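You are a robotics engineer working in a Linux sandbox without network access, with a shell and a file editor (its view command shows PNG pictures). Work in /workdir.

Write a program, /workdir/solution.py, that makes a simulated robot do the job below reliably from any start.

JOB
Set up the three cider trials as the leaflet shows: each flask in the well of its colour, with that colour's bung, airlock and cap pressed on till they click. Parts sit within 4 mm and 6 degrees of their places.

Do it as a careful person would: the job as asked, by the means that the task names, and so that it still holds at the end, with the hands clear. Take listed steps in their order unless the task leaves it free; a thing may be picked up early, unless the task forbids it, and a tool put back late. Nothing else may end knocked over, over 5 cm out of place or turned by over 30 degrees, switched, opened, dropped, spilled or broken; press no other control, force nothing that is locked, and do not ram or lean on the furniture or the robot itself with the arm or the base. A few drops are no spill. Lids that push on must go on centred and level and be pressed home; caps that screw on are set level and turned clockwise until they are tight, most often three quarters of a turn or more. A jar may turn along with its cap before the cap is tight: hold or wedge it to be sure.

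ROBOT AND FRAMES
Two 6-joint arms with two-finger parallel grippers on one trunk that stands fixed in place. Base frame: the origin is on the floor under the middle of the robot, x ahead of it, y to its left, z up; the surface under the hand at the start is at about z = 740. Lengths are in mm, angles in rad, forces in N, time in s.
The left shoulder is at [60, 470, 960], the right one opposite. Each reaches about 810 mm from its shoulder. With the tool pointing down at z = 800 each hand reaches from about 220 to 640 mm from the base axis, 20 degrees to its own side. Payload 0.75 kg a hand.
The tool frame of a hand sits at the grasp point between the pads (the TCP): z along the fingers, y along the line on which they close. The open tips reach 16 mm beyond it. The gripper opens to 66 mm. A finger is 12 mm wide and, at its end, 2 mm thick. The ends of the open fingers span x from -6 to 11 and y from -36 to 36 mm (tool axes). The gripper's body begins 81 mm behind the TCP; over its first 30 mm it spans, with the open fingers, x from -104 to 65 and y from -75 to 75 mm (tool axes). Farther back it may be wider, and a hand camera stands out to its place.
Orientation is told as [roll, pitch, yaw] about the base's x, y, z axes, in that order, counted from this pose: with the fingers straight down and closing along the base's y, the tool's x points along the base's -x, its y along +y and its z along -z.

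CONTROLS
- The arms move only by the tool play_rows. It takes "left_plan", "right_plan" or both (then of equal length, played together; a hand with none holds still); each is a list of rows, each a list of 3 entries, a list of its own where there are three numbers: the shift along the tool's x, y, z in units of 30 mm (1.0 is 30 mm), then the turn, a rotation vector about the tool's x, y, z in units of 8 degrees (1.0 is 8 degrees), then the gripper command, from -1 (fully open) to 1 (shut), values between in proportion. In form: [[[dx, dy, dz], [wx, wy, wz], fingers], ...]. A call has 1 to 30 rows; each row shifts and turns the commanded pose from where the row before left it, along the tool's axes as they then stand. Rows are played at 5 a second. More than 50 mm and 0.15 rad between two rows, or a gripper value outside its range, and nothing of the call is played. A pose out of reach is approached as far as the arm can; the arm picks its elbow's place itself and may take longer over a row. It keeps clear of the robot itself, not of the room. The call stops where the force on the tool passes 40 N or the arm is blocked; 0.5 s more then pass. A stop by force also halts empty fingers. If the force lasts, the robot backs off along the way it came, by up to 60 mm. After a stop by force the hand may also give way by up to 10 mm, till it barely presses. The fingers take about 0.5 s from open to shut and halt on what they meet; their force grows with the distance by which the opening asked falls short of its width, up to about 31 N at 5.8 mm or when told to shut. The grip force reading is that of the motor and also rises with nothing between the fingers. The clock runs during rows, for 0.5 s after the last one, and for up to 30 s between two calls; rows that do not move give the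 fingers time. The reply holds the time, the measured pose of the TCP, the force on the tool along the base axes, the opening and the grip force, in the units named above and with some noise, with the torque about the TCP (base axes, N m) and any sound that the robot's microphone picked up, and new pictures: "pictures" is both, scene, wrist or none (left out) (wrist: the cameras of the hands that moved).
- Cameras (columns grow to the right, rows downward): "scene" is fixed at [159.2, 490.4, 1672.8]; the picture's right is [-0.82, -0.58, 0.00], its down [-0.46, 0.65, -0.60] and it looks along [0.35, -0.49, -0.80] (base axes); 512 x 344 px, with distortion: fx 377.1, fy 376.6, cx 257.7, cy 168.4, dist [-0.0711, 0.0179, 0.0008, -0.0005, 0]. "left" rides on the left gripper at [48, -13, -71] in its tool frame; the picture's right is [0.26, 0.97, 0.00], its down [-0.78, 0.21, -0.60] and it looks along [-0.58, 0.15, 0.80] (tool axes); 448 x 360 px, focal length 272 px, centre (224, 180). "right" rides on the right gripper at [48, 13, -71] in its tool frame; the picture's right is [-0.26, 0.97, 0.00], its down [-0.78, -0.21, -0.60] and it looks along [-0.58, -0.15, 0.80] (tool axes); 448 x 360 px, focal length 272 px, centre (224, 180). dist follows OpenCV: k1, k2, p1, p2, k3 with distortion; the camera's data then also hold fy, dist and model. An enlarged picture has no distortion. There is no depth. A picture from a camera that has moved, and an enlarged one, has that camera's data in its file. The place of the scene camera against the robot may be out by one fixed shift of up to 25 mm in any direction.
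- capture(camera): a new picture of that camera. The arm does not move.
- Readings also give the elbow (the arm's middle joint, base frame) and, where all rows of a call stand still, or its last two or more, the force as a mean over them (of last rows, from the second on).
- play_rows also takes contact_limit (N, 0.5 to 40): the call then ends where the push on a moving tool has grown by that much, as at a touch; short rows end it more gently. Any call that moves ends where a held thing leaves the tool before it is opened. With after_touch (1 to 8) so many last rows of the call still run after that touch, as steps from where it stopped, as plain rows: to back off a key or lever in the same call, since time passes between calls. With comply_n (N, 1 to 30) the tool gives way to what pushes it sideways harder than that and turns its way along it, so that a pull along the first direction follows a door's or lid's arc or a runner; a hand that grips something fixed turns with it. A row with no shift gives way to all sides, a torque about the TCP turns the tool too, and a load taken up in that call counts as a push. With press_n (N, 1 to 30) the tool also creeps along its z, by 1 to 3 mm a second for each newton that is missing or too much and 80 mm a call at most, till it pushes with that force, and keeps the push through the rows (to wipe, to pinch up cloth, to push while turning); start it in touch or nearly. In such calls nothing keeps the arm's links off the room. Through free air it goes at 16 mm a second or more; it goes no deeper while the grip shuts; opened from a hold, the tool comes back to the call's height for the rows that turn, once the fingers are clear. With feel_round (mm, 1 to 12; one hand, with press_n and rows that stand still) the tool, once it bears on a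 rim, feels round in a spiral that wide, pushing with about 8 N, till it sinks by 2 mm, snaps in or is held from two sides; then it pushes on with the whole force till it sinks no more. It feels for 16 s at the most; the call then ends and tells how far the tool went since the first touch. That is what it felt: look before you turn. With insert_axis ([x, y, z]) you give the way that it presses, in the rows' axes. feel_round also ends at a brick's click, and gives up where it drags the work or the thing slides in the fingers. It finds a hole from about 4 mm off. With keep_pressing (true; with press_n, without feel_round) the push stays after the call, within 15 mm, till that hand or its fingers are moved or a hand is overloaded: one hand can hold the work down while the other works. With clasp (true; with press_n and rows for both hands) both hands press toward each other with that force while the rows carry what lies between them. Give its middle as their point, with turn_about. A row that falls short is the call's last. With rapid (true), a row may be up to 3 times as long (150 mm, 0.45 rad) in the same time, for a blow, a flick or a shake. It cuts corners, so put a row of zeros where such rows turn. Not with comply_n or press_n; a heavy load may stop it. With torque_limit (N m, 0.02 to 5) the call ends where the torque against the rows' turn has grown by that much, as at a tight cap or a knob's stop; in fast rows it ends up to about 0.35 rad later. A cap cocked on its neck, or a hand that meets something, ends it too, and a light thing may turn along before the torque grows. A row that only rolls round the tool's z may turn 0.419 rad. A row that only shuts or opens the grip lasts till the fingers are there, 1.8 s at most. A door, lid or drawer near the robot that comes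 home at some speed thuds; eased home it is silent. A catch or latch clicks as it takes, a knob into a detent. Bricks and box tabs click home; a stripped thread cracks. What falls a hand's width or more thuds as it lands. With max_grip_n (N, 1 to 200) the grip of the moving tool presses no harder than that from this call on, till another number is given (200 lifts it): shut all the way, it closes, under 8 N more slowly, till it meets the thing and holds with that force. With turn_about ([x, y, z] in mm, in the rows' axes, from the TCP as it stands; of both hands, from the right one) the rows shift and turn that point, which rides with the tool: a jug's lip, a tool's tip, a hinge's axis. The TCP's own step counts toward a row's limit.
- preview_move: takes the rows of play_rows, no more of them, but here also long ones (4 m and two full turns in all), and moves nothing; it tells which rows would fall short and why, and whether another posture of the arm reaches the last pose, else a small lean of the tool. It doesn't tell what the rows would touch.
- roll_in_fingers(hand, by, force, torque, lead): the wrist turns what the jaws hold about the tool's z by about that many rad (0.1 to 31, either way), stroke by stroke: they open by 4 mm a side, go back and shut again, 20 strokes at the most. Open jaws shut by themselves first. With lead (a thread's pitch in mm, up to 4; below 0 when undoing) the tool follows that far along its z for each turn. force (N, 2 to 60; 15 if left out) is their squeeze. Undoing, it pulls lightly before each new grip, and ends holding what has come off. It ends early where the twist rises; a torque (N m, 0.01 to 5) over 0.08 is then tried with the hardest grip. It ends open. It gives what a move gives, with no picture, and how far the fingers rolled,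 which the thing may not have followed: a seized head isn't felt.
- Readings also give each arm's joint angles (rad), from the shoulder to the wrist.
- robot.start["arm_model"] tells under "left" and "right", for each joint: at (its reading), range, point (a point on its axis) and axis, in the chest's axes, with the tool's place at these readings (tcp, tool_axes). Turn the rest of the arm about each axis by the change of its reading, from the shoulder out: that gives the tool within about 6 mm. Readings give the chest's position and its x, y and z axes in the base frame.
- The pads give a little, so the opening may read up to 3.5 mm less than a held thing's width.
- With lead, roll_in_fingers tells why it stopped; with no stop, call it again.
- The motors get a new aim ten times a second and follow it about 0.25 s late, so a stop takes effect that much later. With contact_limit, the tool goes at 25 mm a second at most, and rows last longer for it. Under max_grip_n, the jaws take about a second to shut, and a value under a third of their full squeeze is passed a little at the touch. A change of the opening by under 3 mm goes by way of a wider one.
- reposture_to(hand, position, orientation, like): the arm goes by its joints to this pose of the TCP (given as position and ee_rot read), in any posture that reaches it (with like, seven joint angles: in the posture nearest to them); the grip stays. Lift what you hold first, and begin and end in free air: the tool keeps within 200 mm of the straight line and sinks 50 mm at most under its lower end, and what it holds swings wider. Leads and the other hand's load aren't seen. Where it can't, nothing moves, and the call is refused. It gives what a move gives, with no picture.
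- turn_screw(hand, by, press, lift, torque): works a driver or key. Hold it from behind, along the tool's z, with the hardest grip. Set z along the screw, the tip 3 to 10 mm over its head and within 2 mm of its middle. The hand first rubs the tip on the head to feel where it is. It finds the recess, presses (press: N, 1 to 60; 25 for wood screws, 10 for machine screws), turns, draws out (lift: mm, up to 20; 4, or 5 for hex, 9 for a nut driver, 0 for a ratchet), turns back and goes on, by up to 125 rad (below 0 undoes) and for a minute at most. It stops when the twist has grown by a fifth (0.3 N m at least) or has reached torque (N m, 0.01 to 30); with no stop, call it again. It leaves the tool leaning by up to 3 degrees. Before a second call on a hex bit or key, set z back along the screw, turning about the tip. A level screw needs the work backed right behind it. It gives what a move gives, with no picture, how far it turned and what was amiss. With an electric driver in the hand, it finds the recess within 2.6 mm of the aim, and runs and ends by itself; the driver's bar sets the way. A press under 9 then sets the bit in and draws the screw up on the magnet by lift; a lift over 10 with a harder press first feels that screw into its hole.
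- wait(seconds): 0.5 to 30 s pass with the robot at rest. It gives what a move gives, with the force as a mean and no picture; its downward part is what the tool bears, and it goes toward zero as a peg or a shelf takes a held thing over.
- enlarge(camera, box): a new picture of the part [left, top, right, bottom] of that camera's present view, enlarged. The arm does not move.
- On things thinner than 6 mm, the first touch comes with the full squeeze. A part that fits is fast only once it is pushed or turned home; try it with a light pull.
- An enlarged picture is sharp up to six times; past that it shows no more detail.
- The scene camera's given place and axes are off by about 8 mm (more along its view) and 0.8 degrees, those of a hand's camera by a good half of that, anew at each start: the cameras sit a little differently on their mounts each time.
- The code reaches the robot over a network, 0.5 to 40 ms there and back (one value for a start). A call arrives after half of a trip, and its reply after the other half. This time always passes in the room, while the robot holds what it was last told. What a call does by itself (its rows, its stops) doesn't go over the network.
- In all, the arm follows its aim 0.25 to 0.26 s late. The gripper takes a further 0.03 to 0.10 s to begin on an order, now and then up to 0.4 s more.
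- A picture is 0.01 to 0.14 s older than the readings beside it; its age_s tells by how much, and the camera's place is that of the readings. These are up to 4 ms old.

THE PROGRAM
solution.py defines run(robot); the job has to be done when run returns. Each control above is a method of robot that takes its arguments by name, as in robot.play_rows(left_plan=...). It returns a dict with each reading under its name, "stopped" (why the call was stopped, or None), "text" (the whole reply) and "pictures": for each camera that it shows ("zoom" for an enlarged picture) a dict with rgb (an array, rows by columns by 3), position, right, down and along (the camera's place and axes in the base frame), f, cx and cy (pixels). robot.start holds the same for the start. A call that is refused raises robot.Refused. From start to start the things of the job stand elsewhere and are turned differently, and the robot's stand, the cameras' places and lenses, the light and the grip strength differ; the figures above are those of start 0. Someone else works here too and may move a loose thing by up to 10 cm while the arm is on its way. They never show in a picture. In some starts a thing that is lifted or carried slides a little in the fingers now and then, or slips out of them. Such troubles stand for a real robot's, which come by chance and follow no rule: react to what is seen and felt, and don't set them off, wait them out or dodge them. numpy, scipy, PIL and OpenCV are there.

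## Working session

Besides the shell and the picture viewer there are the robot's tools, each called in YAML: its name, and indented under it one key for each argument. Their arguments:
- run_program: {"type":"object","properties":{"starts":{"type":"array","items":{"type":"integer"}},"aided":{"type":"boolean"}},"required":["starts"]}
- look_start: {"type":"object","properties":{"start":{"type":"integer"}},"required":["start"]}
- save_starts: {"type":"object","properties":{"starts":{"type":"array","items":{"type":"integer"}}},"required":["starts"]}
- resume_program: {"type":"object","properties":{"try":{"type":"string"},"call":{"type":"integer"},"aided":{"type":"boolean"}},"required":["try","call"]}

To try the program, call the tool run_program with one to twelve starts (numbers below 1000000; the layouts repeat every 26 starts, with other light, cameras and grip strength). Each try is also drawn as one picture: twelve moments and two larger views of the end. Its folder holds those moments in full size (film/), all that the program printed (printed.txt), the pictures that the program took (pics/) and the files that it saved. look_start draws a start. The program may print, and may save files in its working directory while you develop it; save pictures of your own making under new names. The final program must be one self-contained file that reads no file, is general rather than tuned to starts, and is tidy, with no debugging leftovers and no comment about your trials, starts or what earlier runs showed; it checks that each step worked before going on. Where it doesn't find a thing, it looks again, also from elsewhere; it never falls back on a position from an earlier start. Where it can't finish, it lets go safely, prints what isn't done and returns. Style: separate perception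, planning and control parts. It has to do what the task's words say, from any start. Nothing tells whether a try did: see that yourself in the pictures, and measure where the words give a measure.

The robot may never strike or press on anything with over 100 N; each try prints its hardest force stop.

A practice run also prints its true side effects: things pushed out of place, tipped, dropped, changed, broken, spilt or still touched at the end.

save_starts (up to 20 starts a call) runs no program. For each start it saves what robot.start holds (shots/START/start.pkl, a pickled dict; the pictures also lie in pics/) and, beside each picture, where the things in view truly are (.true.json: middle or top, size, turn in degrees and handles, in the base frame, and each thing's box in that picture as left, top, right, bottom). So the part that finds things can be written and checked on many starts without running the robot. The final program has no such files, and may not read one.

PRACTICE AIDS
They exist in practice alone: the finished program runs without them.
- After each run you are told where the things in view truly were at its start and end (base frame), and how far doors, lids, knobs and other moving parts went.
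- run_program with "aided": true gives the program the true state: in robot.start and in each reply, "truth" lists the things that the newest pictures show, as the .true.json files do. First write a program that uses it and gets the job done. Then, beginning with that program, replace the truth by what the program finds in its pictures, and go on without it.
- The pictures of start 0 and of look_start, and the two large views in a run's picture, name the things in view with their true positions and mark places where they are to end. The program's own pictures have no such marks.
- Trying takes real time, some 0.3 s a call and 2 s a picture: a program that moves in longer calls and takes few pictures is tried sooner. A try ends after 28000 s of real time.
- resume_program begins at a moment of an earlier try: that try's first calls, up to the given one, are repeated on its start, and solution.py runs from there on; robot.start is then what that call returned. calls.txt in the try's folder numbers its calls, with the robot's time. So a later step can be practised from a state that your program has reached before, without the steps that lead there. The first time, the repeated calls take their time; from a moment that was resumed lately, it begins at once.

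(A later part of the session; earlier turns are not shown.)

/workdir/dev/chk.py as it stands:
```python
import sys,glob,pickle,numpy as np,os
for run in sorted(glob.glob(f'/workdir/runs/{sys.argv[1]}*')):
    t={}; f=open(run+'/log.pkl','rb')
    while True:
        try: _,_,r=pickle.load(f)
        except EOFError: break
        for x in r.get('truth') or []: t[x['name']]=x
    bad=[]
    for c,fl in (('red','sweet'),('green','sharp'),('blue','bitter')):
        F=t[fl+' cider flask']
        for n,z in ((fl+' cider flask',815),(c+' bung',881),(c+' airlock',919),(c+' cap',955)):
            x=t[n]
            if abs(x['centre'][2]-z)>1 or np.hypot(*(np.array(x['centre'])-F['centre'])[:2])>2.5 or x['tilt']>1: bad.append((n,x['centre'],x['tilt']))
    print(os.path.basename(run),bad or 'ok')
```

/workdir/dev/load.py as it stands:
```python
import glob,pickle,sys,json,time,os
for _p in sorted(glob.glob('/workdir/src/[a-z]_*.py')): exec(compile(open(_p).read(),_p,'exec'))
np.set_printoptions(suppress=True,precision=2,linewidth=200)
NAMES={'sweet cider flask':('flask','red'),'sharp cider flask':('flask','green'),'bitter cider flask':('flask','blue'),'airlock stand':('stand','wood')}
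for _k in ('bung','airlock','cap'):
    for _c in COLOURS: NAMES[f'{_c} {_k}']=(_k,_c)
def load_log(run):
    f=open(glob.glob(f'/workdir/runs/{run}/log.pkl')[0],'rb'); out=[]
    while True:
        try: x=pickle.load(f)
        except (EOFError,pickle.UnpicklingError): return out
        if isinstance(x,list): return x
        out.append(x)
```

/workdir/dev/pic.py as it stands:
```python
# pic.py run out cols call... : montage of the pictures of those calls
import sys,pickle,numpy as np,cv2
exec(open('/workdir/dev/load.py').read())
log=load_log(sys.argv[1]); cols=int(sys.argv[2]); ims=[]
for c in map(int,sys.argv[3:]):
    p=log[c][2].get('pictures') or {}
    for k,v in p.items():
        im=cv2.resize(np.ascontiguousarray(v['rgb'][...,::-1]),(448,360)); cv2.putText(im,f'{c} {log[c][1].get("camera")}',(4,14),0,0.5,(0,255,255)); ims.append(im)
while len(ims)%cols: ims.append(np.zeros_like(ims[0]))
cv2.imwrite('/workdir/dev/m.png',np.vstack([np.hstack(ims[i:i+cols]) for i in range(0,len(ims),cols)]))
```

run_program:
  starts: [208,209,218,219,220,222,223,225,226,227,228,229]
  aided: true

```text
start 208: the program ran to its end; ended at 876 s after 590 calls; force stops 0; side effects: none; picture: runs/030_start208/film.png
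truly, at the start (base frame, mm): sweet cider flask middle [560.0, -334.0, 805.0], turned -138.0 degrees; sharp cider flask middle [594.0, -478.0, 805.0], turned -139.0 degrees; bitter cider flask middle [342.0, -168.0, 805.0], turned 104.0 degrees; red bung middle [450.0, 134.0, 754.0], turned 35.0 degrees; red airlock middle [630.0, -28.0, 756.0], turned -24.0 degrees; red cap middle [445.0, 226.0, 748.0], turned -126.0 degrees; green bung middle [520.0, 319.0, 754.0], turned 145.0 degrees; green airlock middle [531.0, 203.0, 756.0], turned 92.0 degrees; green cap middle [608.0, 412.0, 748.0], turned 125.0 degrees; blue bung middle [436.0, -121.0, 754.0], turned -50.0 degrees; blue airlock middle [313.0, 217.0, 756.0], turned 124.0 degrees; blue cap middle [659.0, 92.0, 748.0], turned 81.0 degrees; airlock stand middle [645.0, 235.0, 750.0], turned -90.0 degrees
truly, at the end (base frame, mm): sweet cider flask middle [544.0, 61.0, 815.0], turned -56.0 degrees; sharp cider flask middle [544.0, -49.0, 815.0], turned -98.0 degrees; bitter cider flask middle [544.0, -160.0, 815.0], turned 93.0 degrees; red bung middle [544.0, 61.0, 881.0], turned 39.0 degrees; red airlock middle [544.0, 61.0, 919.0], turned -46.0 degrees; red cap middle [544.0, 61.0, 955.0], turned -174.0 degrees; green bung middle [544.0, -49.0, 881.0], turned -19.0 degrees; green airlock middle [544.0, -49.0, 919.0], turned 45.0 degrees; green cap middle [544.0, -49.0, 955.0], turned 180.0 degrees; blue bung middle [544.0, -160.0, 881.0], turned -54.0 degrees; blue airlock middle [544.0, -160.0, 919.0], turned 123.0 degrees; blue cap middle [544.0, -160.0, 955.0], turned 53.0 degrees
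The three trials are set up.
898s 591 calls; relay ga | relay ba | relay bc | relay ra | relay rf | 241:noclick blue flask

start 209: the program ran to its end; ended at 848 s after 582 calls; force stops 0; side effects: none; picture: runs/030_start209/film.png
truly, at the start (base frame, mm): sweet cider flask middle [617.0, -401.0, 805.0], turned -85.0 degrees; sharp cider flask middle [327.0, 19.0, 805.0], turned 136.0 degrees; bitter cider flask middle [373.0, -252.0, 805.0], turned 56.0 degrees; red bung middle [680.0, 307.0, 754.0], turned -139.0 degrees; red airlock middle [310.0, 165.0, 756.0], turned -50.0 degrees; red cap middle [512.0, 453.0, 748.0], turned -11.0 degrees; green bung middle [512.0, 231.0, 754.0], turned -104.0 degrees; green airlock middle [459.0, 316.0, 756.0], turned 125.0 degrees; green cap middle [332.0, 260.0, 748.0], turned -57.0 degrees; blue bung middle [577.0, 152.0, 754.0], turned 95.0 degrees; blue airlock middle [274.0, 366.0, 756.0], turned 152.0 degrees; blue cap middle [414.0, 215.0, 748.0], turned -114.0 degrees; airlock stand middle [595.0, 285.0, 750.0], turned -90.0 degrees
truly, at the end (base frame, mm): sweet cider flask middle [494.0, 110.0, 815.0], turned -9.0 degrees; sharp cider flask middle [494.0, -1.0, 815.0], turned 148.0 degrees; bitter cider flask middle [493.0, -110.0, 815.0], turned 64.0 degrees; red bung middle [494.0, 110.0, 881.0], turned -164.0 degrees; red airlock middle [494.0, 110.0, 919.0], turned 53.0 degrees; red cap middle [494.0, 110.0, 955.0], turned -60.0 degrees; green bung middle [494.0, -1.0, 881.0], turned -121.0 degrees; green airlock middle [494.0, -1.0, 919.0], turned 37.0 degrees; green cap middle [494.0, -1.0, 955.0], turned 95.0 degrees; blue bung middle [493.0, -110.0, 881.0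], turned -17.0 degrees; blue airlock middle [493.0, -110.0, 919.0], turned 28.0 degrees; blue cap middle [493.0, -110.0, 955.0], turned -46.0 degrees
The three trials are set up.
876s 583 calls; relay bb | relay ra | relay rf | 434:noclick green cap | 525:noclick blue cap | 536:the left hand cannot reach that far | relay bc

start 218: the program ran to its end; ended at 783 s after 530 calls; force stops 0; side effects: none; picture: runs/030_start218/film.png
truly, at the start (base frame, mm): sweet cider flask middle [539.0, -274.0, 805.0], turned 52.0 degrees; sharp cider flask middle [487.0, -405.0, 805.0], turned -147.0 degrees; bitter cider flask middle [330.0, -98.0, 805.0], turned 150.0 degrees; red bung middle [402.0, 422.0, 754.0], turned 120.0 degrees; red airlock middle [617.0, -102.0, 756.0], turned 53.0 degrees; red cap middle [511.0, 264.0, 748.0], turned -167.0 degrees; green bung middle [590.0, 128.0, 754.0], turned -174.0 degrees; green airlock middle [463.0, 414.0, 756.0], turned 170.0 degrees; green cap middle [233.0, 46.0, 748.0], turned 61.0 degrees; blue bung middle [400.0, 238.0, 754.0], turned 59.0 degrees; blue airlock middle [712.0, 286.0, 756.0], turned 86.0 degrees; blue cap middle [683.0, 391.0, 748.0], turned 54.0 degrees; airlock stand middle [595.0, 285.0, 750.0], turned -90.0 degrees
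truly, at the end (base frame, mm): sweet cider flask middle [493.0, 110.0, 815.0], turned 113.0 degrees; sharp cider flask middle [495.0, 1.0, 815.0], turned -96.0 degrees; bitter cider flask middle [494.0, -109.0, 815.0], turned 139.0 degrees; red bung middle [493.0, 110.0, 881.0], turned 89.0 degrees; red airlock middle [493.0, 110.0, 919.0], turned 108.0 degrees; red cap middle [493.0, 110.0, 955.0], turned 180.0 degrees; green bung middle [495.0, 1.0, 881.0], turned -121.0 degrees; green airlock middle [495.0, 1.0, 919.0], turned 41.0 degrees; green cap middle [495.0, 1.0, 955.0], turned -132.0 degrees; blue bung middle [494.0, -109.0, 881.0], turned -176.0 degrees; blue airlock middle [494.0, -109.0, 919.0], turned 54.0 degrees; blue cap middle [494.0, -109.0, 955.0], turned 62.0 degrees
The three trials are set up.
812s 531 calls; relay ba | relay ra | relay rf | 292:noclick blue bung

start 219: the program ran to its end; ended at 787 s after 516 calls; force stops 0; side effects: none; picture: runs/030_start219/film.png
truly, at the start (base frame, mm): sweet cider flask middle [385.0, -230.0, 805.0], turned 120.0 degrees; sharp cider flask middle [588.0, -400.0, 805.0], turned 73.0 degrees; bitter cider flask middle [647.0, -280.0, 805.0], turned -66.0 degrees; red bung middle [729.0, 264.0, 754.0], turned 163.0 degrees; red airlock middle [621.0, 92.0, 756.0], turned 17.0 degrees; red cap middle [373.0, 204.0, 748.0], turned 16.0 degrees; green bung middle [751.0, 383.0, 754.0], turned 28.0 degrees; green airlock middle [433.0, 348.0, 756.0], turned -29.0 degrees; green cap middle [492.0, 254.0, 748.0], turned 140.0 degrees; blue bung middle [306.0, 98.0, 754.0], turned -93.0 degrees; blue airlock middle [356.0, 21.0, 756.0], turned 115.0 degrees; blue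 cap middle [370.0, -52.0, 748.0], turned -117.0 degrees; airlock stand middle [645.0, 235.0, 750.0], turned -90.0 degrees
truly, at the end (base frame, mm): sweet cider flask middle [545.0, 60.0, 815.0], turned 171.0 degrees; sharp cider flask middle [544.0, -50.0, 815.0], turned 104.0 degrees; bitter cider flask middle [544.0, -160.0, 815.0], turned -50.0 degrees; red airlock middle [545.0, 60.0, 919.0], turned 21.0 degrees; red cap middle [545.0, 60.0, 955.0], turned -173.0 degrees; green bung middle [544.0, -50.0, 881.0], turned -7.0 degrees; green airlock middle [544.0, -50.0, 919.0], turned 53.0 degrees; green cap middle [544.0, -50.0, 955.0], turned -121.0 degrees; blue bung middle [544.0, -160.0, 881.0], turned -100.0 degrees; blue airlock middle [544.0, -160.0, 919.0], turned 100.0 degrees; blue cap middle [544.0, -160.0, 955.0], turned -136.0 degrees
The three trials are set up.
856s 517 calls; relay ba | relay ra | relay rf

start 220: the program ran to its end; ended at 865 s after 547 calls; force stops 0; side effects: none; picture: runs/030_start220/film.png
truly, at the start (base frame, mm): sweet cider flask middle [435.0, -357.0, 805.0], turned -139.0 degrees; sharp cider flask middle [523.0, -619.0, 805.0], turned 50.0 degrees; bitter cider flask middle [602.0, -405.0, 805.0], turned -6.0 degrees; red bung middle [451.0, 103.0, 754.0], turned -44.0 degrees; red airlock middle [743.0, 238.0, 756.0], turned 156.0 degrees; red cap middle [474.0, 235.0, 748.0], turned -96.0 degrees; green bung middle [546.0, 186.0, 754.0], turned 116.0 degrees; green airlock middle [626.0, 10.0, 756.0], turned -137.0 degrees; green cap middle [328.0, 89.0, 748.0], turned -178.0 degrees; blue bung middle [365.0, -78.0, 754.0], turned -56.0 degrees; blue airlock middle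 [544.0, 24.0, 784.0], turned 173.0 degrees; blue cap middle [432.0, -104.0, 748.0], turned -27.0 degrees; airlock stand middle [645.0, 135.0, 750.0], turned -90.0 degrees
truly, at the end (base frame, mm): sweet cider flask middle [545.0, -41.0, 815.0], turned 84.0 degrees; sharp cider flask middle [545.0, -151.0, 815.0], turned 101.0 degrees; bitter cider flask middle [544.0, -260.0, 815.0], turned 11.0 degrees; red bung middle [545.0, -41.0, 881.0], turned -57.0 degrees; red airlock middle [545.0, -41.0, 919.0], turned 90.0 degrees; red cap middle [545.0, -41.0, 955.0], turned 15.0 degrees; green bung middle [545.0, -151.0, 881.0], turned 64.0 degrees; green airlock middle [545.0, -151.0, 919.0], turned 121.0 degrees; green cap middle [545.0, -151.0, 955.0], turned 155.0 degrees; blue bung middle [544.0, -260.0, 881.0], turned -85.0 degrees; blue airlock middle [544.0, -260.0, 919.0], turned 105.0 degrees; blue cap middle [544.0, -260.0, 955.0], turned -33.0 degrees
The three trials are set up.
870s 548 calls; relay gb | relay ba | relay ra | relay ga

start 222: the program ran to its end; ended at 820 s after 555 calls; force stops 0; side effects: none; picture: runs/030_start222/film.png
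truly, at the start (base frame, mm): sweet cider flask middle [369.0, -194.0, 805.0], turned -63.0 degrees; sharp cider flask middle [608.0, -291.0, 805.0], turned 54.0 degrees; bitter cider flask middle [446.0, -402.0, 805.0], turned -115.0 degrees; red bung middle [400.0, 273.0, 754.0], turned 152.0 degrees; red airlock middle [438.0, 192.0, 756.0], turned 174.0 degrees; red cap middle [380.0, 343.0, 748.0], turned -33.0 degrees; green bung middle [617.0, 147.0, 754.0], turned 18.0 degrees; green airlock middle [684.0, 305.0, 756.0], turned 170.0 degrees; green cap middle [316.0, -26.0, 748.0], turned 13.0 degrees; blue bung middle [279.0, 275.0, 754.0], turned 22.0 degrees; blue airlock middle [484.0, 330.0, 756.0], turned -179.0 degrees; blue cap middle [386.0, -46.0, 748.0], turned 87.0 degrees; airlock stand middle [595.0, 285.0, 750.0], turned -90.0 degrees
truly, at the end (base frame, mm): sweet cider flask middle [495.0, 109.0, 815.0], turned -4.0 degrees; sharp cider flask middle [495.0, -1.0, 815.0], turned 80.0 degrees; bitter cider flask middle [494.0, -110.0, 815.0], turned -84.0 degrees; red airlock middle [495.0, 109.0, 919.0], turned 57.0 degrees; green bung middle [495.0, -1.0, 881.0], turned 32.0 degrees; green airlock middle [495.0, -1.0, 919.0], turned 97.0 degrees; blue bung middle [494.0, -110.0, 881.0], turned -179.0 degrees; blue airlock middle [494.0, -110.0, 919.0], turned 36.0 degrees; blue cap middle [494.0, -110.0, 955.0], turned 76.0 degrees
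The three trials are set up.
819s 556 calls; relay ga | relay rf | 256:the blue bung is not where it was | 463:noclick red cap | 471:the left hand cannot reach that far | relay rc

start 223: the program ran to its end; ended at 2947 s after 1623 calls; force stops 0; side effects: none; picture: runs/030_start223/film.png
truly, at the start (base frame, mm): sweet cider flask middle [435.0, -247.0, 805.0], turned 29.0 degrees; sharp cider flask middle [273.0, 0.0, 805.0], turned -104.0 degrees; bitter cider flask middle [604.0, -125.0, 805.0], turned 17.0 degrees; red bung middle [663.0, 326.0, 754.0], turned -99.0 degrees; red airlock middle [501.0, 225.0, 756.0], turned -7.0 degrees; red cap middle [423.0, 376.0, 748.0], turned 134.0 degrees; green bung middle [412.0, 445.0, 754.0], turned -164.0 degrees; green airlock middle [684.0, 402.0, 756.0], turned 123.0 degrees; green cap middle [256.0, 228.0, 748.0], turned -137.0 degrees; blue bung middle [456.0, 311.0, 754.0], turned -177.0 degrees; blue airlock middle [542.0, 327.0, 760.0], turned -122.0 degrees; blue cap middle [350.0, 164.0, 748.0], turned 29.0 degrees; airlock stand middle [595.0, 285.0, 750.0], turned -90.0 degrees
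truly, at the end (base frame, mm): sweet cider flask middle [324.0, 75.0, 805.0], turned 59.0 degrees; sharp cider flask middle [494.0, 0.0, 815.0], turned -123.0 degrees; bitter cider flask middle [494.0, -109.0, 815.0], turned 25.0 degrees; red bung middle [663.0, 326.0, 754.0], turned -99.0 degrees; red airlock middle [357.0, 312.0, 756.0], turned 60.0 degrees; red cap middle [423.0, 376.0, 748.0], turned 134.0 degrees; green bung middle [494.0, 0.0, 881.0], turned -155.0 degrees; green airlock middle [494.0, 0.0, 919.0], turned 83.0 degrees; green cap middle [494.0, 0.0, 955.0], turned 22.0 degrees; blue bung middle [494.0, -109.0, 881.0], turned -11.0 degrees; blue airlock middle [494.0, -109.0, 919.0], turned 35.0 degrees; blue cap middle [494.0, -109.0, 955.0], turned 109.0 degrees
A step was given up: the red flask is nowhere to be seen.
A step was given up: the red flask is not where it was.
Not in place: red flask, red bung, red airlock, red cap.
2777s 1624 calls; relay ra | relay ga | 121:the green flask is not where it was | 180:the green flask is nowhere to be seen | relay ba | relay rf | 296:the red flask is not where it was | 348:the red flask is not where it was | 404:the red flask is nowhere to be seen | 456:the red flask is nowhere to be seen | 511:the red flask is nowhere to be seen | 562:the red flask is nowhere to be seen | 613:the red flask is nowhere to be seen | 1325:the left hand cannot reach that far | 1331:the red flask is not where it was | 1384:the red flask is nowhere to be seen | 1436:the red flask is nowhere to be seen | 1488:the red flask is nowhere to be seen | 1540:the red flask is nowhere to be seen | 1592:the red flask is nowhere to be seen | 1620:the red flask is not where it was

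start 225: the program ran to its end; ended at 805 s after 546 calls; force stops 0; side effects: none; picture: runs/030_start225/film.png
truly, at the start (base frame, mm): sweet cider flask middle [462.0, -233.0, 805.0], turned -174.0 degrees; sharp cider flask middle [349.0, 18.0, 805.0], turned -72.0 degrees; bitter cider flask middle [754.0, -203.0, 805.0], turned 58.0 degrees; red bung middle [765.0, 382.0, 754.0], turned -157.0 degrees; red airlock middle [491.0, 381.0, 756.0], turned 31.0 degrees; red cap middle [308.0, 523.0, 748.0], turned -132.0 degrees; green bung middle [289.0, 220.0, 754.0], turned 43.0 degrees; green airlock middle [606.0, 568.0, 756.0], turned -170.0 degrees; green cap middle [513.0, 514.0, 748.0], turned 48.0 degrees; blue bung middle [596.0, 144.0, 754.0], turned 111.0 degrees; blue airlock middle [402.0, 205.0, 756.0], turned -3.0 degrees; blue cap middle [365.0, 439.0, 748.0], turned -122.0 degrees; airlock stand middle [595.0, 385.0, 750.0], turned -90.0 degrees
truly, at the end (base frame, mm): sweet cider flask middle [495.0, 210.0, 815.0], turned -109.0 degrees; sharp cider flask middle [495.0, 100.0, 815.0], turned -54.0 degrees; bitter cider flask middle [495.0, -9.0, 815.0], turned 94.0 degrees; green bung middle [495.0, 100.0, 881.0], turned 46.0 degrees; green airlock middle [495.0, 100.0, 919.0], turned 45.0 degrees; green cap middle [495.0, 100.0, 955.0], turned -2.0 degrees; blue bung middle [495.0, -9.0, 881.0], turned 58.0 degrees; blue airlock middle [495.0, -9.0, 919.0], turned -44.0 degrees; blue cap middle [495.0, -9.0, 955.0], turned 35.0 degrees; airlock stand middle [595.0, 385.0, 750.0], turned -90.0 degrees
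The three trials are set up.
828s 547 calls; relay bb | relay ra | relay ba | relay rb | relay rf

start 226: the program ran to its end; ended at 760 s after 505 calls; force stops 0; side effects: none; picture: runs/030_start226/film.png
truly, at the start (base frame, mm): sweet cider flask middle [606.0, -394.0, 805.0], turned -152.0 degrees; sharp cider flask middle [380.0, -407.0, 805.0], turned 68.0 degrees; bitter cider flask middle [328.0, -241.0, 805.0], turned 90.0 degrees; red bung middle [613.0, 72.0, 754.0], turned -149.0 degrees; red airlock middle [615.0, -142.0, 756.0], turned -166.0 degrees; red cap middle [385.0, 118.0, 748.0], turned 178.0 degrees; green bung middle [461.0, 427.0, 754.0], turned 39.0 degrees; green airlock middle [476.0, 326.0, 756.0], turned 79.0 degrees; green cap middle [272.0, 385.0, 748.0], turned -82.0 degrees; blue bung middle [495.0, 244.0, 754.0], turned -127.0 degrees; blue airlock middle [359.0, 219.0, 756.0], turned 124.0 degrees; blue cap middle [682.0, 403.0, 748.0], turned -104.0 degrees; airlock stand middle [595.0, 285.0, 750.0], turned -90.0 degrees; cider trial leaflet middle [777.0, 89.0, 873.0], turned -85.0 degrees
truly, at the end (base frame, mm): sweet cider flask middle [494.0, 109.0, 815.0], turned -65.0 degrees; sharp cider flask middle [496.0, 0.0, 815.0], turned -61.0 degrees; bitter cider flask middle [495.0, -110.0, 815.0], turned 82.0 degrees; red bung middle [494.0, 109.0, 881.0], turned -153.0 degrees; red airlock middle [494.0, 109.0, 919.0], turned 87.0 degrees; red cap middle [494.0, 109.0, 955.0], turned -175.0 degrees; green bung middle [496.0, 0.0, 881.0], turned 157.0 degrees; green airlock middle [496.0, 0.0, 919.0], turned 37.0 degrees; green cap middle [496.0, 0.0, 955.0], turned 102.0 degrees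; blue bung middle [495.0, -110.0, 881.0], turned -32.0 degrees; blue airlock middle [495.0, -110.0, 919.0], turned 33.0 degrees; blue cap middle [495.0, -110.0, 955.0], turned -92.0 degrees
The three trials are set up.
780s 506 calls; relay rb | relay ra | relay rf

start 227: the program ran to its end; ended at 727 s after 505 calls; force stops 0; side effects: none; picture: runs/030_start227/film.png
truly, at the start (base frame, mm): sweet cider flask middle [310.0, -230.0, 805.0], turned 153.0 degrees; sharp cider flask middle [575.0, -337.0, 805.0], turned -150.0 degrees; bitter cider flask middle [589.0, -210.0, 805.0], turned -4.0 degrees; red bung middle [393.0, 446.0, 754.0], turned -93.0 degrees; red airlock middle [352.0, 286.0, 756.0], turned -2.0 degrees; red cap middle [398.0, 99.0, 748.0], turned -77.0 degrees; green bung middle [533.0, 471.0, 754.0], turned 123.0 degrees; green airlock middle [648.0, 432.0, 756.0], turned -124.0 degrees; green cap middle [411.0, 312.0, 748.0], turned 147.0 degrees; blue bung middle [344.0, 40.0, 754.0], turned -13.0 degrees; blue airlock middle [307.0, 120.0, 756.0], turned 10.0 degrees; blue cap middle [727.0, 327.0, 748.0], turned 96.0 degrees; airlock stand middle [595.0, 285.0, 750.0], turned -90.0 degrees
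truly, at the end (base frame, mm): sweet cider flask middle [494.0, 110.0, 815.0], turned -166.0 degrees; sharp cider flask middle [496.0, 0.0, 815.0], turned -116.0 degrees; bitter cider flask middle [494.0, -110.0, 815.0], turned 7.0 degrees; red bung middle [494.0, 110.0, 881.0], turned -132.0 degrees; red airlock middle [494.0, 110.0, 919.0], turned 64.0 degrees; red cap middle [494.0, 110.0, 955.0], turned -87.0 degrees; green airlock middle [496.0, 0.0, 919.0], turned 39.0 degrees; green cap middle [496.0, 0.0, 955.0], turned -78.0 degrees; blue bung middle [494.0, -110.0, 881.0], turned -34.0 degrees; blue airlock middle [494.0, -110.0, 919.0], turned 44.0 degrees; blue cap middle [494.0, -110.0, 955.0], turned 86.0 degrees
The three trials are set up.
754s 506 calls; relay rf | 265:noclick blue bung

start 228: the program ran to its end; ended at 895 s after 582 calls; force stops 0; side effects: none; picture: runs/030_start228/film.png
truly, at the start (base frame, mm): sweet cider flask middle [369.0, -165.0, 805.0], turned 41.0 degrees; sharp cider flask middle [448.0, -446.0, 805.0], turned 154.0 degrees; bitter cider flask middle [634.0, -317.0, 805.0], turned -171.0 degrees; red bung middle [565.0, 222.0, 754.0], turned 94.0 degrees; red airlock middle [682.0, 56.0, 756.0], turned -130.0 degrees; red cap middle [474.0, 358.0, 748.0], turned -109.0 degrees; green bung middle [405.0, 10.0, 754.0], turned 74.0 degrees; green airlock middle [328.0, 172.0, 756.0], turned -130.0 degrees; green cap middle [424.0, -60.0, 748.0], turned -77.0 degrees; blue bung middle [469.0, 204.0, 754.0], turned 143.0 degrees; blue airlock middle [654.0, 109.0, 756.0], turned 112.0 degrees; blue cap middle [435.0, 97.0, 748.0], turned 152.0 degrees; airlock stand middle [646.0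, 245.0, 750.0], turned -90.0 degrees
truly, at the end (base frame, mm): sweet cider flask middle [545.0, 58.0, 815.0], turned 93.0 degrees; sharp cider flask middle [545.0, -49.0, 815.0], turned -169.0 degrees; bitter cider flask middle [544.0, -161.0, 815.0], turned -154.0 degrees; red bung middle [545.0, 58.0, 881.0], turned 83.0 degrees; red airlock middle [545.0, 58.0, 919.0], turned 34.0 degrees; red cap middle [545.0, 58.0, 955.0], turned 68.0 degrees; green bung middle [545.0, -49.0, 881.0], turned 65.0 degrees; green airlock middle [545.0, -49.0, 919.0], turned 51.0 degrees; green cap middle [545.0, -49.0, 955.0], turned -110.0 degrees; blue bung middle [544.0, -161.0, 881.0], turned 88.0 degrees; blue airlock middle [544.0, -161.0, 919.0], turned -26.0 degrees; blue cap middle [544.0, -161.0, 955.0], turned 128.0 degrees
The three trials are set up.
929s 583 calls; relay bb | relay ga | relay ba | relay ra | relay rf

start 229: the program ran to its end; ended at 889 s after 605 calls; force stops 0; side effects: none; picture: runs/030_start229/film.png
truly, at the start (base frame, mm): sweet cider flask middle [558.0, -350.0, 805.0], turned -26.0 degrees; sharp cider flask middle [298.0, -50.0, 805.0], turned 21.0 degrees; bitter cider flask middle [607.0, -216.0, 805.0], turned 109.0 degrees; red bung middle [329.0, 85.0, 754.0], turned -24.0 degrees; red airlock middle [355.0, 114.0, 756.0], turned 71.0 degrees; red cap middle [483.0, 296.0, 748.0], turned 19.0 degrees; green bung middle [692.0, 429.0, 754.0], turned 107.0 degrees; green airlock middle [372.0, 298.0, 756.0], turned -106.0 degrees; green cap middle [703.0, 322.0, 748.0], turned 32.0 degrees; blue bung middle [522.0, 414.0, 754.0], turned 6.0 degrees; blue airlock middle [494.0, 512.0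, 756.0], turned 12.0 degrees; blue cap middle [637.0, 77.0, 748.0], turned -80.0 degrees; airlock stand middle [595.0, 285.0, 750.0], turned -90.0 degrees
truly, at the end (base frame, mm): sweet cider flask middle [494.0, 109.0, 815.0], turned 54.0 degrees; sharp cider flask middle [494.0, 0.0, 815.0], turned 32.0 degrees; bitter cider flask middle [494.0, -110.0, 815.0], turned 128.0 degrees; red bung middle [494.0, 109.0, 881.0], turned 43.0 degrees; red airlock middle [494.0, 109.0, 919.0], turned 3.0 degrees; red cap middle [494.0, 109.0, 955.0], turned 2.0 degrees; green bung middle [494.0, 0.0, 881.0], turned 61.0 degrees; green airlock middle [494.0, 0.0, 919.0], turned 35.0 degrees; green cap middle [494.0, 0.0, 955.0], turned -1.0 degrees; blue bung middle [494.0, -110.0, 881.0], turned 98.0 degrees; blue airlock middle [494.0, -110.0, 919.0], turned 35.0 degrees; blue cap middle [494.0, -110.0, 955.0], turned -114.0 degrees
The three trials are set up.
904s 606 calls; relay ga | 93:noclick green flask | relay rf | 343:the red airlock is not where it was | relay ra | 396:noclick red airlock | 484:noclick green cap | relay bc
```

```bash
cd /workdir && python dev/chk.py 030; cat dev/ex.sh; bash dev/ex.sh 030_start223 100 135 200 | head -50; echo ......; bash dev/ex.sh 030_start223 255 360 200 | head -90
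```

```text
030_start208 ok
030_start209 ok
030_start218 ok
030_start219 ok
030_start220 ok
030_start222 ok
030_start223 [('sweet cider flask', [324.0, 75.0, 805.0], 0), ('red bung', [663.0, 326.0, 754.0], 0), ('red airlock', [357.0, 312.0, 756.0], 90), ('red cap', [423.0, 376.0, 748.0], 0)]
030_start225 ok
030_start226 ok
030_start227 ok
030_start228 ok
030_start229 ok
#!/bin/bash
awk -v a=$2 -v b=$3 'match($0,/^\[[0-9]+\]/){n=substr($0,2,RLENGTH-2)+0} n>=a&&n<=b' /workdir/runs/$1/notes.txt | grep -v CHECKPOINT | cut -c1-${4:-190}
[100] open left 66 -> 65.9
[101] travel left n=1 to [683. 416. 805.] z [ 0.22 -0.04 -0.97] off [-0.35  1.05  0.19] [0.   0.02 0.2 ]
[103] slide left off [ 0.32 -1.98  0.08] [-0.29  0.24 -0.14] F [-5.9  1.2  1.9] push None
[105] settle left miss [-0.47 -0.45 -0.08] F [-1.2  0.1  1. ] bend 0.59
[106] open left 0 -> 30.2
[107] slide left off [-0.93 -0.66 -0.56] [-0.14  0.2  -0.02] F [ 0.4  0.3 -2.7] push None
set_down green airlock at [270. 422. 756.]
[108] travel left n=2 to [306. 440. 803.] z [ 0.08  0.24 -0.97] off [-0.59 -0.67 -2.65] [-0.08 -0.32  0.15]
[109] close left green airlock=True  green airlock: est-true [ 0.15  0.67 -0.7 ] tilt est 90.0 true 89 over seat [-226.23  419.15  -88.52] true rel [-110.   -5.   39.] est rel [-107.81   -6.23   37.85
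[110] slide left off [ 0.64 -1.04  0.77] [0.02 0.24 0.02] F [ 0.6 -0.9  1.8] push None
[111] slide left off [ 0.07 -0.19  0.87] [ 0.02 -0.06  0.19] F [-2.3 -1.1 13.7] push 1.6962
[112] relax left F [-1.1  0.1  6. ]
[113] open left 66 -> 65.8
[114] slide left off [-2.03  1.91 -2.02] [ 0.01 -0.05  0.04] F [-0.3  1.6 -2.2] push None
[115] open left 66 -> 65.8
=== install green flask t=272s
[116] travel left n=2 to [245.  75. 856.] z [ 0.07 -0.25 -0.97] off [ 0.27  0.12 -0.92] [ 0.14 -0.05  0.17]
[117] around left gf+ rf+
[118] close left green flask=True  green flask: est-true [1.06 0.55 0.14] tilt est 0.1 true 0 over seat [-221.47   -1.83   -9.66]
take green flask left cost 0.28 widths [36 36] sq True q [-1.15  0.41  1.78  0.02  0.42 -0.03] open 66 at [274.   0. 740.] z [ 0.21 -0.45 -0.87]
[119] open left 66 -> 65.8
[120] travel left n=2 to [274.  -1. 902.] z [ 0.21 -0.45 -0.87] off [-0.9   0.61  0.58] [ 0.15  0.11 -0.07]
[121] SETBACK in take: the green flask is not where it was
[122] slide left off [-0.55 -1.21 -1.2 ] [-0.36  0.2  -0.38] F [ 0.7 -1.1 -2.5] push None
=== install green flask t=281s
[123] travel right n=1 to [ 318. -379. 1000.] z [ 0.15  0.4  -0.9 ] off [-1.97  1.25  0.13] [0.5  0.12 0.29]
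[124] around right gw- rw- bw- rf+ bf+ gb+ rb+ bb+ ba- rc+ bc+ ws+
[125] travel left n=1 to [ 319.  377. 1001.] z [ 0.15 -0.4  -0.9 ] off [-0.74 -3.    1.02] [-0.17 -0.05  0.21]
[126] around left gw- rw- bw- rf+ bf+ rb+ bb+ gc+ bc+ ws+
[127] travel right n=1 to [ 242. -460. 1061.] z [ 0.26  0.34 -0.9 ] off [ 2.37 -0.02  1.16] [ 0.25 -0.32  0.03]
[128] around right gw- rw- bw- rf+ bf+ rb+ ba- ws+
[129] travel left n=1 to [ 241.  460. 1059.] z [ 0.25 -0.34 -0.91] off [ 0.61  0.34 -0.82] [-0.04  0.12 -0.33]
[130] around left gw- rw- bw- bf+ gb+ bb+ ra+ ba- gc+ rc+ bc+ ws+
[131] travel right n=1 to [ 239. -540. 1060.] z [ 0.37  0.21 -0.91] off [-0.58 -0.14 -0.35] [0.42 0.25 0.02]
[132] around right rf+
[133] travel left n=2 to [ 240.  621. 1002.] z [ 0.42 -0.07 -0.9 ] off [-0.13  0.83  1.83] [ 0.3  -0.29  0.27]
[134] around left gb+ bb+ rc+
[135] travel left n=1 to [398. 302. 997.] z [ 0.09 -0.41 -0.91] off [-2.41  1.62 -2.97] [ 0.21  0.65 -0.07]
......
[255] close left blue airlock=True  blue airlock: est-true [ 0.47  4.37 -3.34] tilt est 93.7 true 97 over seat [  79.77  421.5  -121.73] true rel [86. 16.  6.] est rel [86.96 18.71  1.99]
take blue airlock left cost 0.06 widths [32 32] sq True q [-0.27  0.73  1.49 -0.02  0.85  0.23] open 46 at [576. 314. 759.] z [ 0.06 -0.03 -1.  ]
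[256] open left 46 -> 46.1
[257] travel left n=2 to [538. 334. 802.] z [ 0.06 -0.03 -1.  ] off [ 1.72 -0.37 -0.43] [-0.12  0.05 -0.11]
[259] slide left off [-1.08  0.58 -0.62] [0.07 0.36 0.07] F [0.1 0.3 1.1] push None
[261] settle left miss [0.71 0.25 1.05] F [0.1 1.1 1.5] bend 1.31
[262] open left 0 -> 30.9
[263] slide left off [-0.75 -0.4  -1.48] [-0.04  0.24  0.16] F [ 1.7 -0.3 -2. ] push None
set_down blue airlock at [470. 422. 756.]
[264] travel left n=1 to [509. 440. 803.] z [ 0.01  0.   -1.  ] off [ 1.13 -3.09  0.96] [-0.06 -0.33 -0.32]
[265] close left blue airlock=True  blue airlock: est-true [-3.34  1.15 -4.16] tilt est 90.4 true 91 over seat [-26.6  526.47 -84.74] true rel [ 50. 125.  46.] est rel [ 47.04 124.58  41.19]
[266] slide left off [-0.25 -1.68  0.22] [-0.06  0.11 -0.12] F [ 0.6 -0.4  1.5] push None
[267] slide left off [-1.06  0.18 -1.4 ] [-0.01  0.1   0.12] F [-0.7  0.   1.5] push 1.6962
[268] relax left F [-0.9  0.3 -0.4]
[269] open left 66 -> 65.6
[270] slide left off [-1.62  0.3  -1.21] [ 0.08  0.07 -0.03] F [ 0.5 -0.6 -1.4] push None
[271] open left 66 -> 65.6
=== install red flask t=537s
[272] travel right n=2 to [ 359. -280.  847.] z [ 0. -0. -1.] off [ 0.39  0.65 -1.35] [-0.11 -0.23 -0.15]
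[273] around right bw+ rf+ bf+
[274] close right red flask=True  red flask: est-true [2.56 2.16 0.67] tilt est 0.1 true 0 over seat [ -57.68 -355.96   -8.71]
take red flask right cost 0.10 widths [36 36] sq True q [ 0.54  0.44  1.64  0.    1.06 -0.  ] open 66 at [ 438. -245.  741.] z [ 0.  0. -1.]
[275] open right 66 -> 65.9
[276] travel right n=2 to [ 441. -244.  899.] z [-0. -0. -1.] off [-0.53 -0.87 -0.52] [-0.18  0.17 -0.11]
[278] slide right off [1.18 0.1  0.81] [-0.02 -0.07 -0.08] F [-0.3  0.2  0.6] push None
[280] settle right miss [ 0.21 -1.38  0.41] F [0.6 0.  0.5] bend 1.45
[281] open right 0 -> 33.6
[282] slide right off [-0.34  0.81 -0.54] [-0.   -0.11  0.15] F [ 1.1  0.4 -7.8] push None
set_down red flask at [300.  -8. 740.]
[283] travel right n=2 to [301.  -5. 899.] z [ 0.  0. -1.] off [-0.99  0.19  0.04] [ 0.05  0.01 -0.01]
[284] slide right off [ 0.17  0.41 -0.77] [-0.26 -0.08  0.04] F [ 0.5  0.7 -4.7] push None
[285] slide right off [0.   0.78 4.59] [ 0.2  -0.19  0.12] F [-0.1  1.4 11.6] push 6.405
[286] relax right F [0.3 2.  1.4]
[287] open right 66 -> 66.0
[288] slide right off [-0.14  0.31  1.35] [ 0.2  -0.12  0.05] F [ 0.8  1.1 -1.3] push None
[289] open right 66 -> 66.0
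[290] travel right n=1 to [ 328. -500. 1057.] z [-0.01 -0.   -1.  ] off [-1.6   0.19 -3.17] [-0.03  0.32 -0.11]
[291] travel left n=2 to [269.  81. 848.] z [ 0. -0. -1.] off [1.45 1.09 1.59] [-0.16 -0.07  0.22]
[292] around left bw+ rf+ bc+
[293] close left red flask=True  red flask: est-true [ 2.56 -0.25  0.31] tilt est 0.0 true 0 over seat [-194.74 -119.45   -9.05]
take red flask left cost 0.10 widths [36 36] sq True q [-1.11  0.69  1.2   0.01  1.16 -0.06] open 66 at [301.  -8. 740.] z [ 0.04 -0.08 -1.  ]
[294] open left 66 -> 65.6
[295] travel left n=2 to [303. -11. 899.] z [ 0.04 -0.07 -1.  ] off [ 0.52  0.81 -0.61] [ 0.11  0.25 -0.4 ]
[296] SETBACK in take: the red flask is not where it was
[297] slide left off [ 0.55  0.66 -1.31] [-0.05 -0.15  0.31] F [ 0.1 -0.4 -3.1] push None
=== install red flask t=569s
[298] travel right n=1 to [ 241. -459. 1060.] z [ 0.25  0.35 -0.9 ] off [ 1.39  1.18 -0.19] [0.48 0.   0.14]
[299] around right gw- bw- gf+ bf+ rb+ ws+
[300] travel left n=1 to [317. 377. 999.] z [ 0.15 -0.4  -0.91] off [-2.65 -2.72 -1.2 ] [-0.28  0.29 -0.04]
[301] around left gw- rw- gf+ bf+ rb+ bb+ gc+ bc+ ws+
[302] travel right n=1 to [ 319. -381.  998.] z [ 0.16  0.39 -0.91] off [-0.85 -1.36 -2.23] [-0.16 -0.06 -0.56]
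[303] around right gw- bw- gf+ bf+ gb+ bb+ ba+ rc+ ws+
[304] travel left n=1 to [ 240.  459. 1060.] z [ 0.25 -0.34 -0.91] off [-0.08 -0.87 -0.5 ] [-0.16 -0.01 -0.03]
[305] around left gw- rw- gf+ bf+ gb+ bb+ ra+ ba+ gc+ rc+ bc+ ws+
[306] travel right n=1 to [ 320. -538. 1000.] z [ 0.34  0.25 -0.91] off [-0.42  1.54 -0.19] [0.38 0.29 0.75]
[307] around right bf+
[308] travel left n=2 to [ 241.  620. 1002.] z [ 0.42 -0.07 -0.9 ] off [0.63 0.49 1.71] [ 0.17 -0.34  0.23]
[309] around left gb+ bb+ ba+ rc+
[310] travel right n=1 to [ 242. -618. 1003.] z [ 0.42  0.07 -0.9 ] off [2.01 1.67 3.21] [-0.12 -0.42 -0.04]
[311] around right 
[312] travel left n=1 to [ 400.  380. 1056.] z [ 0.31 -0.27 -0.91] off [-0.26  0.5  -3.79] [ 0.41  0.6  -0.23]
[313] around left gw+ rw+ gf+ rb+ ws-
[314] travel left n=1 to [ 240.  -19. 1001.] z [-0.   -0.08 -1.  ] off [-0.45  1.38  0.6 ] [ 0.21 -0.27 -0.07]
[315] around left gw+ bw+
[316] travel left n=1 to [ 331.  498. 1058.] z [-0. -0. -1.] off [ 1.01 -2.11 -2.11] [-0.22  0.12 -0.02]
[317] travel right n=1 to [ 322.   16. 1057.] z [ 0.02  0.42 -0.91] off [ 1.5  -4.27 -3.42] [-0.31  0.46 -0.19]
[318] around right rw+ gb+ rb+ bb+ ga+ ra+ ba+ gc+ rc+ bc+ ws+
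[319] travel right n=1 to [ 321.   20. 1001.] z [ 0.01  0.09 -1.  ] off [0.73 0.27 1.44] [ 0.04 -0.46 -0.23]
[320] around right gw+ rw+ gf- gb+ bb+ ga+ ra+ ba+ gc+ rc+ bc+
[321] travel right n=1 to [ 481. -457. 1057.] z [ 0.27  0.33 -0.91] off [ 1.44  3.21 -2.55] [-0.03 -0.15  0.13]
[322] around right bw- gf+ bf+
[323] travel right n=1 to [ 319. -459. 1000.] z [ 0.26  0.34 -0.9 ] off [-0.74  0.79  0.06] [ 0.28 -0.09 -0.14]
[324] around right bw- gf+ bf+
[325] travel left n=1 to [ 321.  382. 1000.] z [ 0.36  0.22 -0.91] off [0.5  1.93 0.27] [ 0.19  0.09 -0.08]
[326] around left gb+ rb+ ba+ ws+
[327] travel left n=1 to [ 240.  378. 1059.] z [ 0.26 -0.34 -0.91] off [ 0.03 -1.82 -1.36] [-0.26  0.22 -0.09]
[328] around left gw- rw- bw- gf+ bf+ gb+ rb+ bb+ ra+ ba+ gc+ rc+ bc+ ws-
[329] travel right n=1 to [ 321. -383. 1000.] z [ 0.36 -0.22 -0.91] off [ 0.68 -3.16 -0.5 ] [-0.15  0.11  0.11]
[330] around right 
[331] travel left n=1 to [ 562.  223. 1004.] z [ 0.1  -0.41 -0.91] off [1.55 3.27 4.05] [ 0.05 -0.26  0.35]
[332] around left gw+ rw+ gf+ bf+
[333] travel left n=1 to [ 240.  -19. 1059.] z [-0.03 -0.42 -0.91] off [ 0.2   1.19 -0.55] [ 0.19 -0.21 -0.26]
[334] around left bw+
[335] travel left n=1 to [319. 459. 998.] z [ 0.25 -0.34 -0.91] off [-1.36 -1.45 -1.68] [-0.25  0.27 -0.27]
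[336] around left rw- gf+ bf+ gb+ rb+ bb+ ra+ ba+ gc+ rc+ bc+ ws-
[337] travel left n=1 to [399. 540. 999.] z [ 0.33 -0.26 -0.91] off [-1.11 -0.46 -0.75] [-0.11  0.27  0.21]
[338] around left rb+ bb+ ba+ rc+ ws+
[339] travel right n=1 to [ 240. -381. 1059.] z [ 0.39 -0.17 -0.91] off [ 0.23 -0.6  -0.56] [-0.18  0.08 -0.32]
[340] around right 
[341] travel right n=1 to [ 241. -377. 1061.] z [ 0.1   0.42 -0.9 ] off [1.03 2.51 1.47] [ 0.65 -0.2   0.31]
```

```bash
cd /workdir && cat dev/mv.py; python dev/mv.py 030_start223 'sharp cider flask' 115 260; python dev/mv.py 030_start223 'sweet cider flask' 280 1623; python dev/pic.py 030_start223 4 121 124 126 130 296 299 301 305 303 328 336 348
```

```text
# mv.py run name a b : the truth of a thing over calls
import sys,pickle
exec(open('/workdir/dev/load.py').read())
log=load_log(sys.argv[1]); last=None
for c in range(int(sys.argv[3]),int(sys.argv[4])):
    for x in log[c][2].get('truth') or []:
        if x['name'].startswith(sys.argv[2]) and (x['centre'],x['tilt'])!=last: last=x['centre'],x['tilt']; print(c,log[c][0],last)
115 play_rows ([273.0, 0.0, 805.0], 0)
228 play_rows ([273.0, 1.0, 805.0], 0)
229 play_rows ([274.0, 2.0, 848.0], 0)
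230 play_rows ([497.0, -4.0, 866.0], 0)
231 play_rows ([492.0, 0.0, 853.0], 0)
232 play_rows ([492.0, 0.0, 852.0], 0)
235 play_rows ([491.0, 0.0, 851.0], 0)
238 play_rows ([494.0, 0.0, 845.0], 0)
240 play_rows ([495.0, -2.0, 841.0], 0)
241 play_rows ([495.0, 0.0, 840.0], 0)
242 play_rows ([493.0, 0.0, 841.0], 0)
243 play_rows ([493.0, 0.0, 832.0], 0)
244 play_rows ([494.0, 0.0, 825.0], 0)
245 play_rows ([494.0, 0.0, 818.0], 0)
246 play_rows ([494.0, 0.0, 815.0], 0)
280 play_rows ([435.0, -247.0, 805.0], 0)
281 play_rows ([436.0, -247.0, 805.0], 0)
282 play_rows ([435.0, -247.0, 850.0], 0)
283 play_rows ([298.0, -9.0, 843.0], 0)
284 play_rows ([299.0, -8.0, 812.0], 0)
285 play_rows ([298.0, -8.0, 805.0], 0)
295 play_rows ([324.0, 75.0, 805.0], 0)
```

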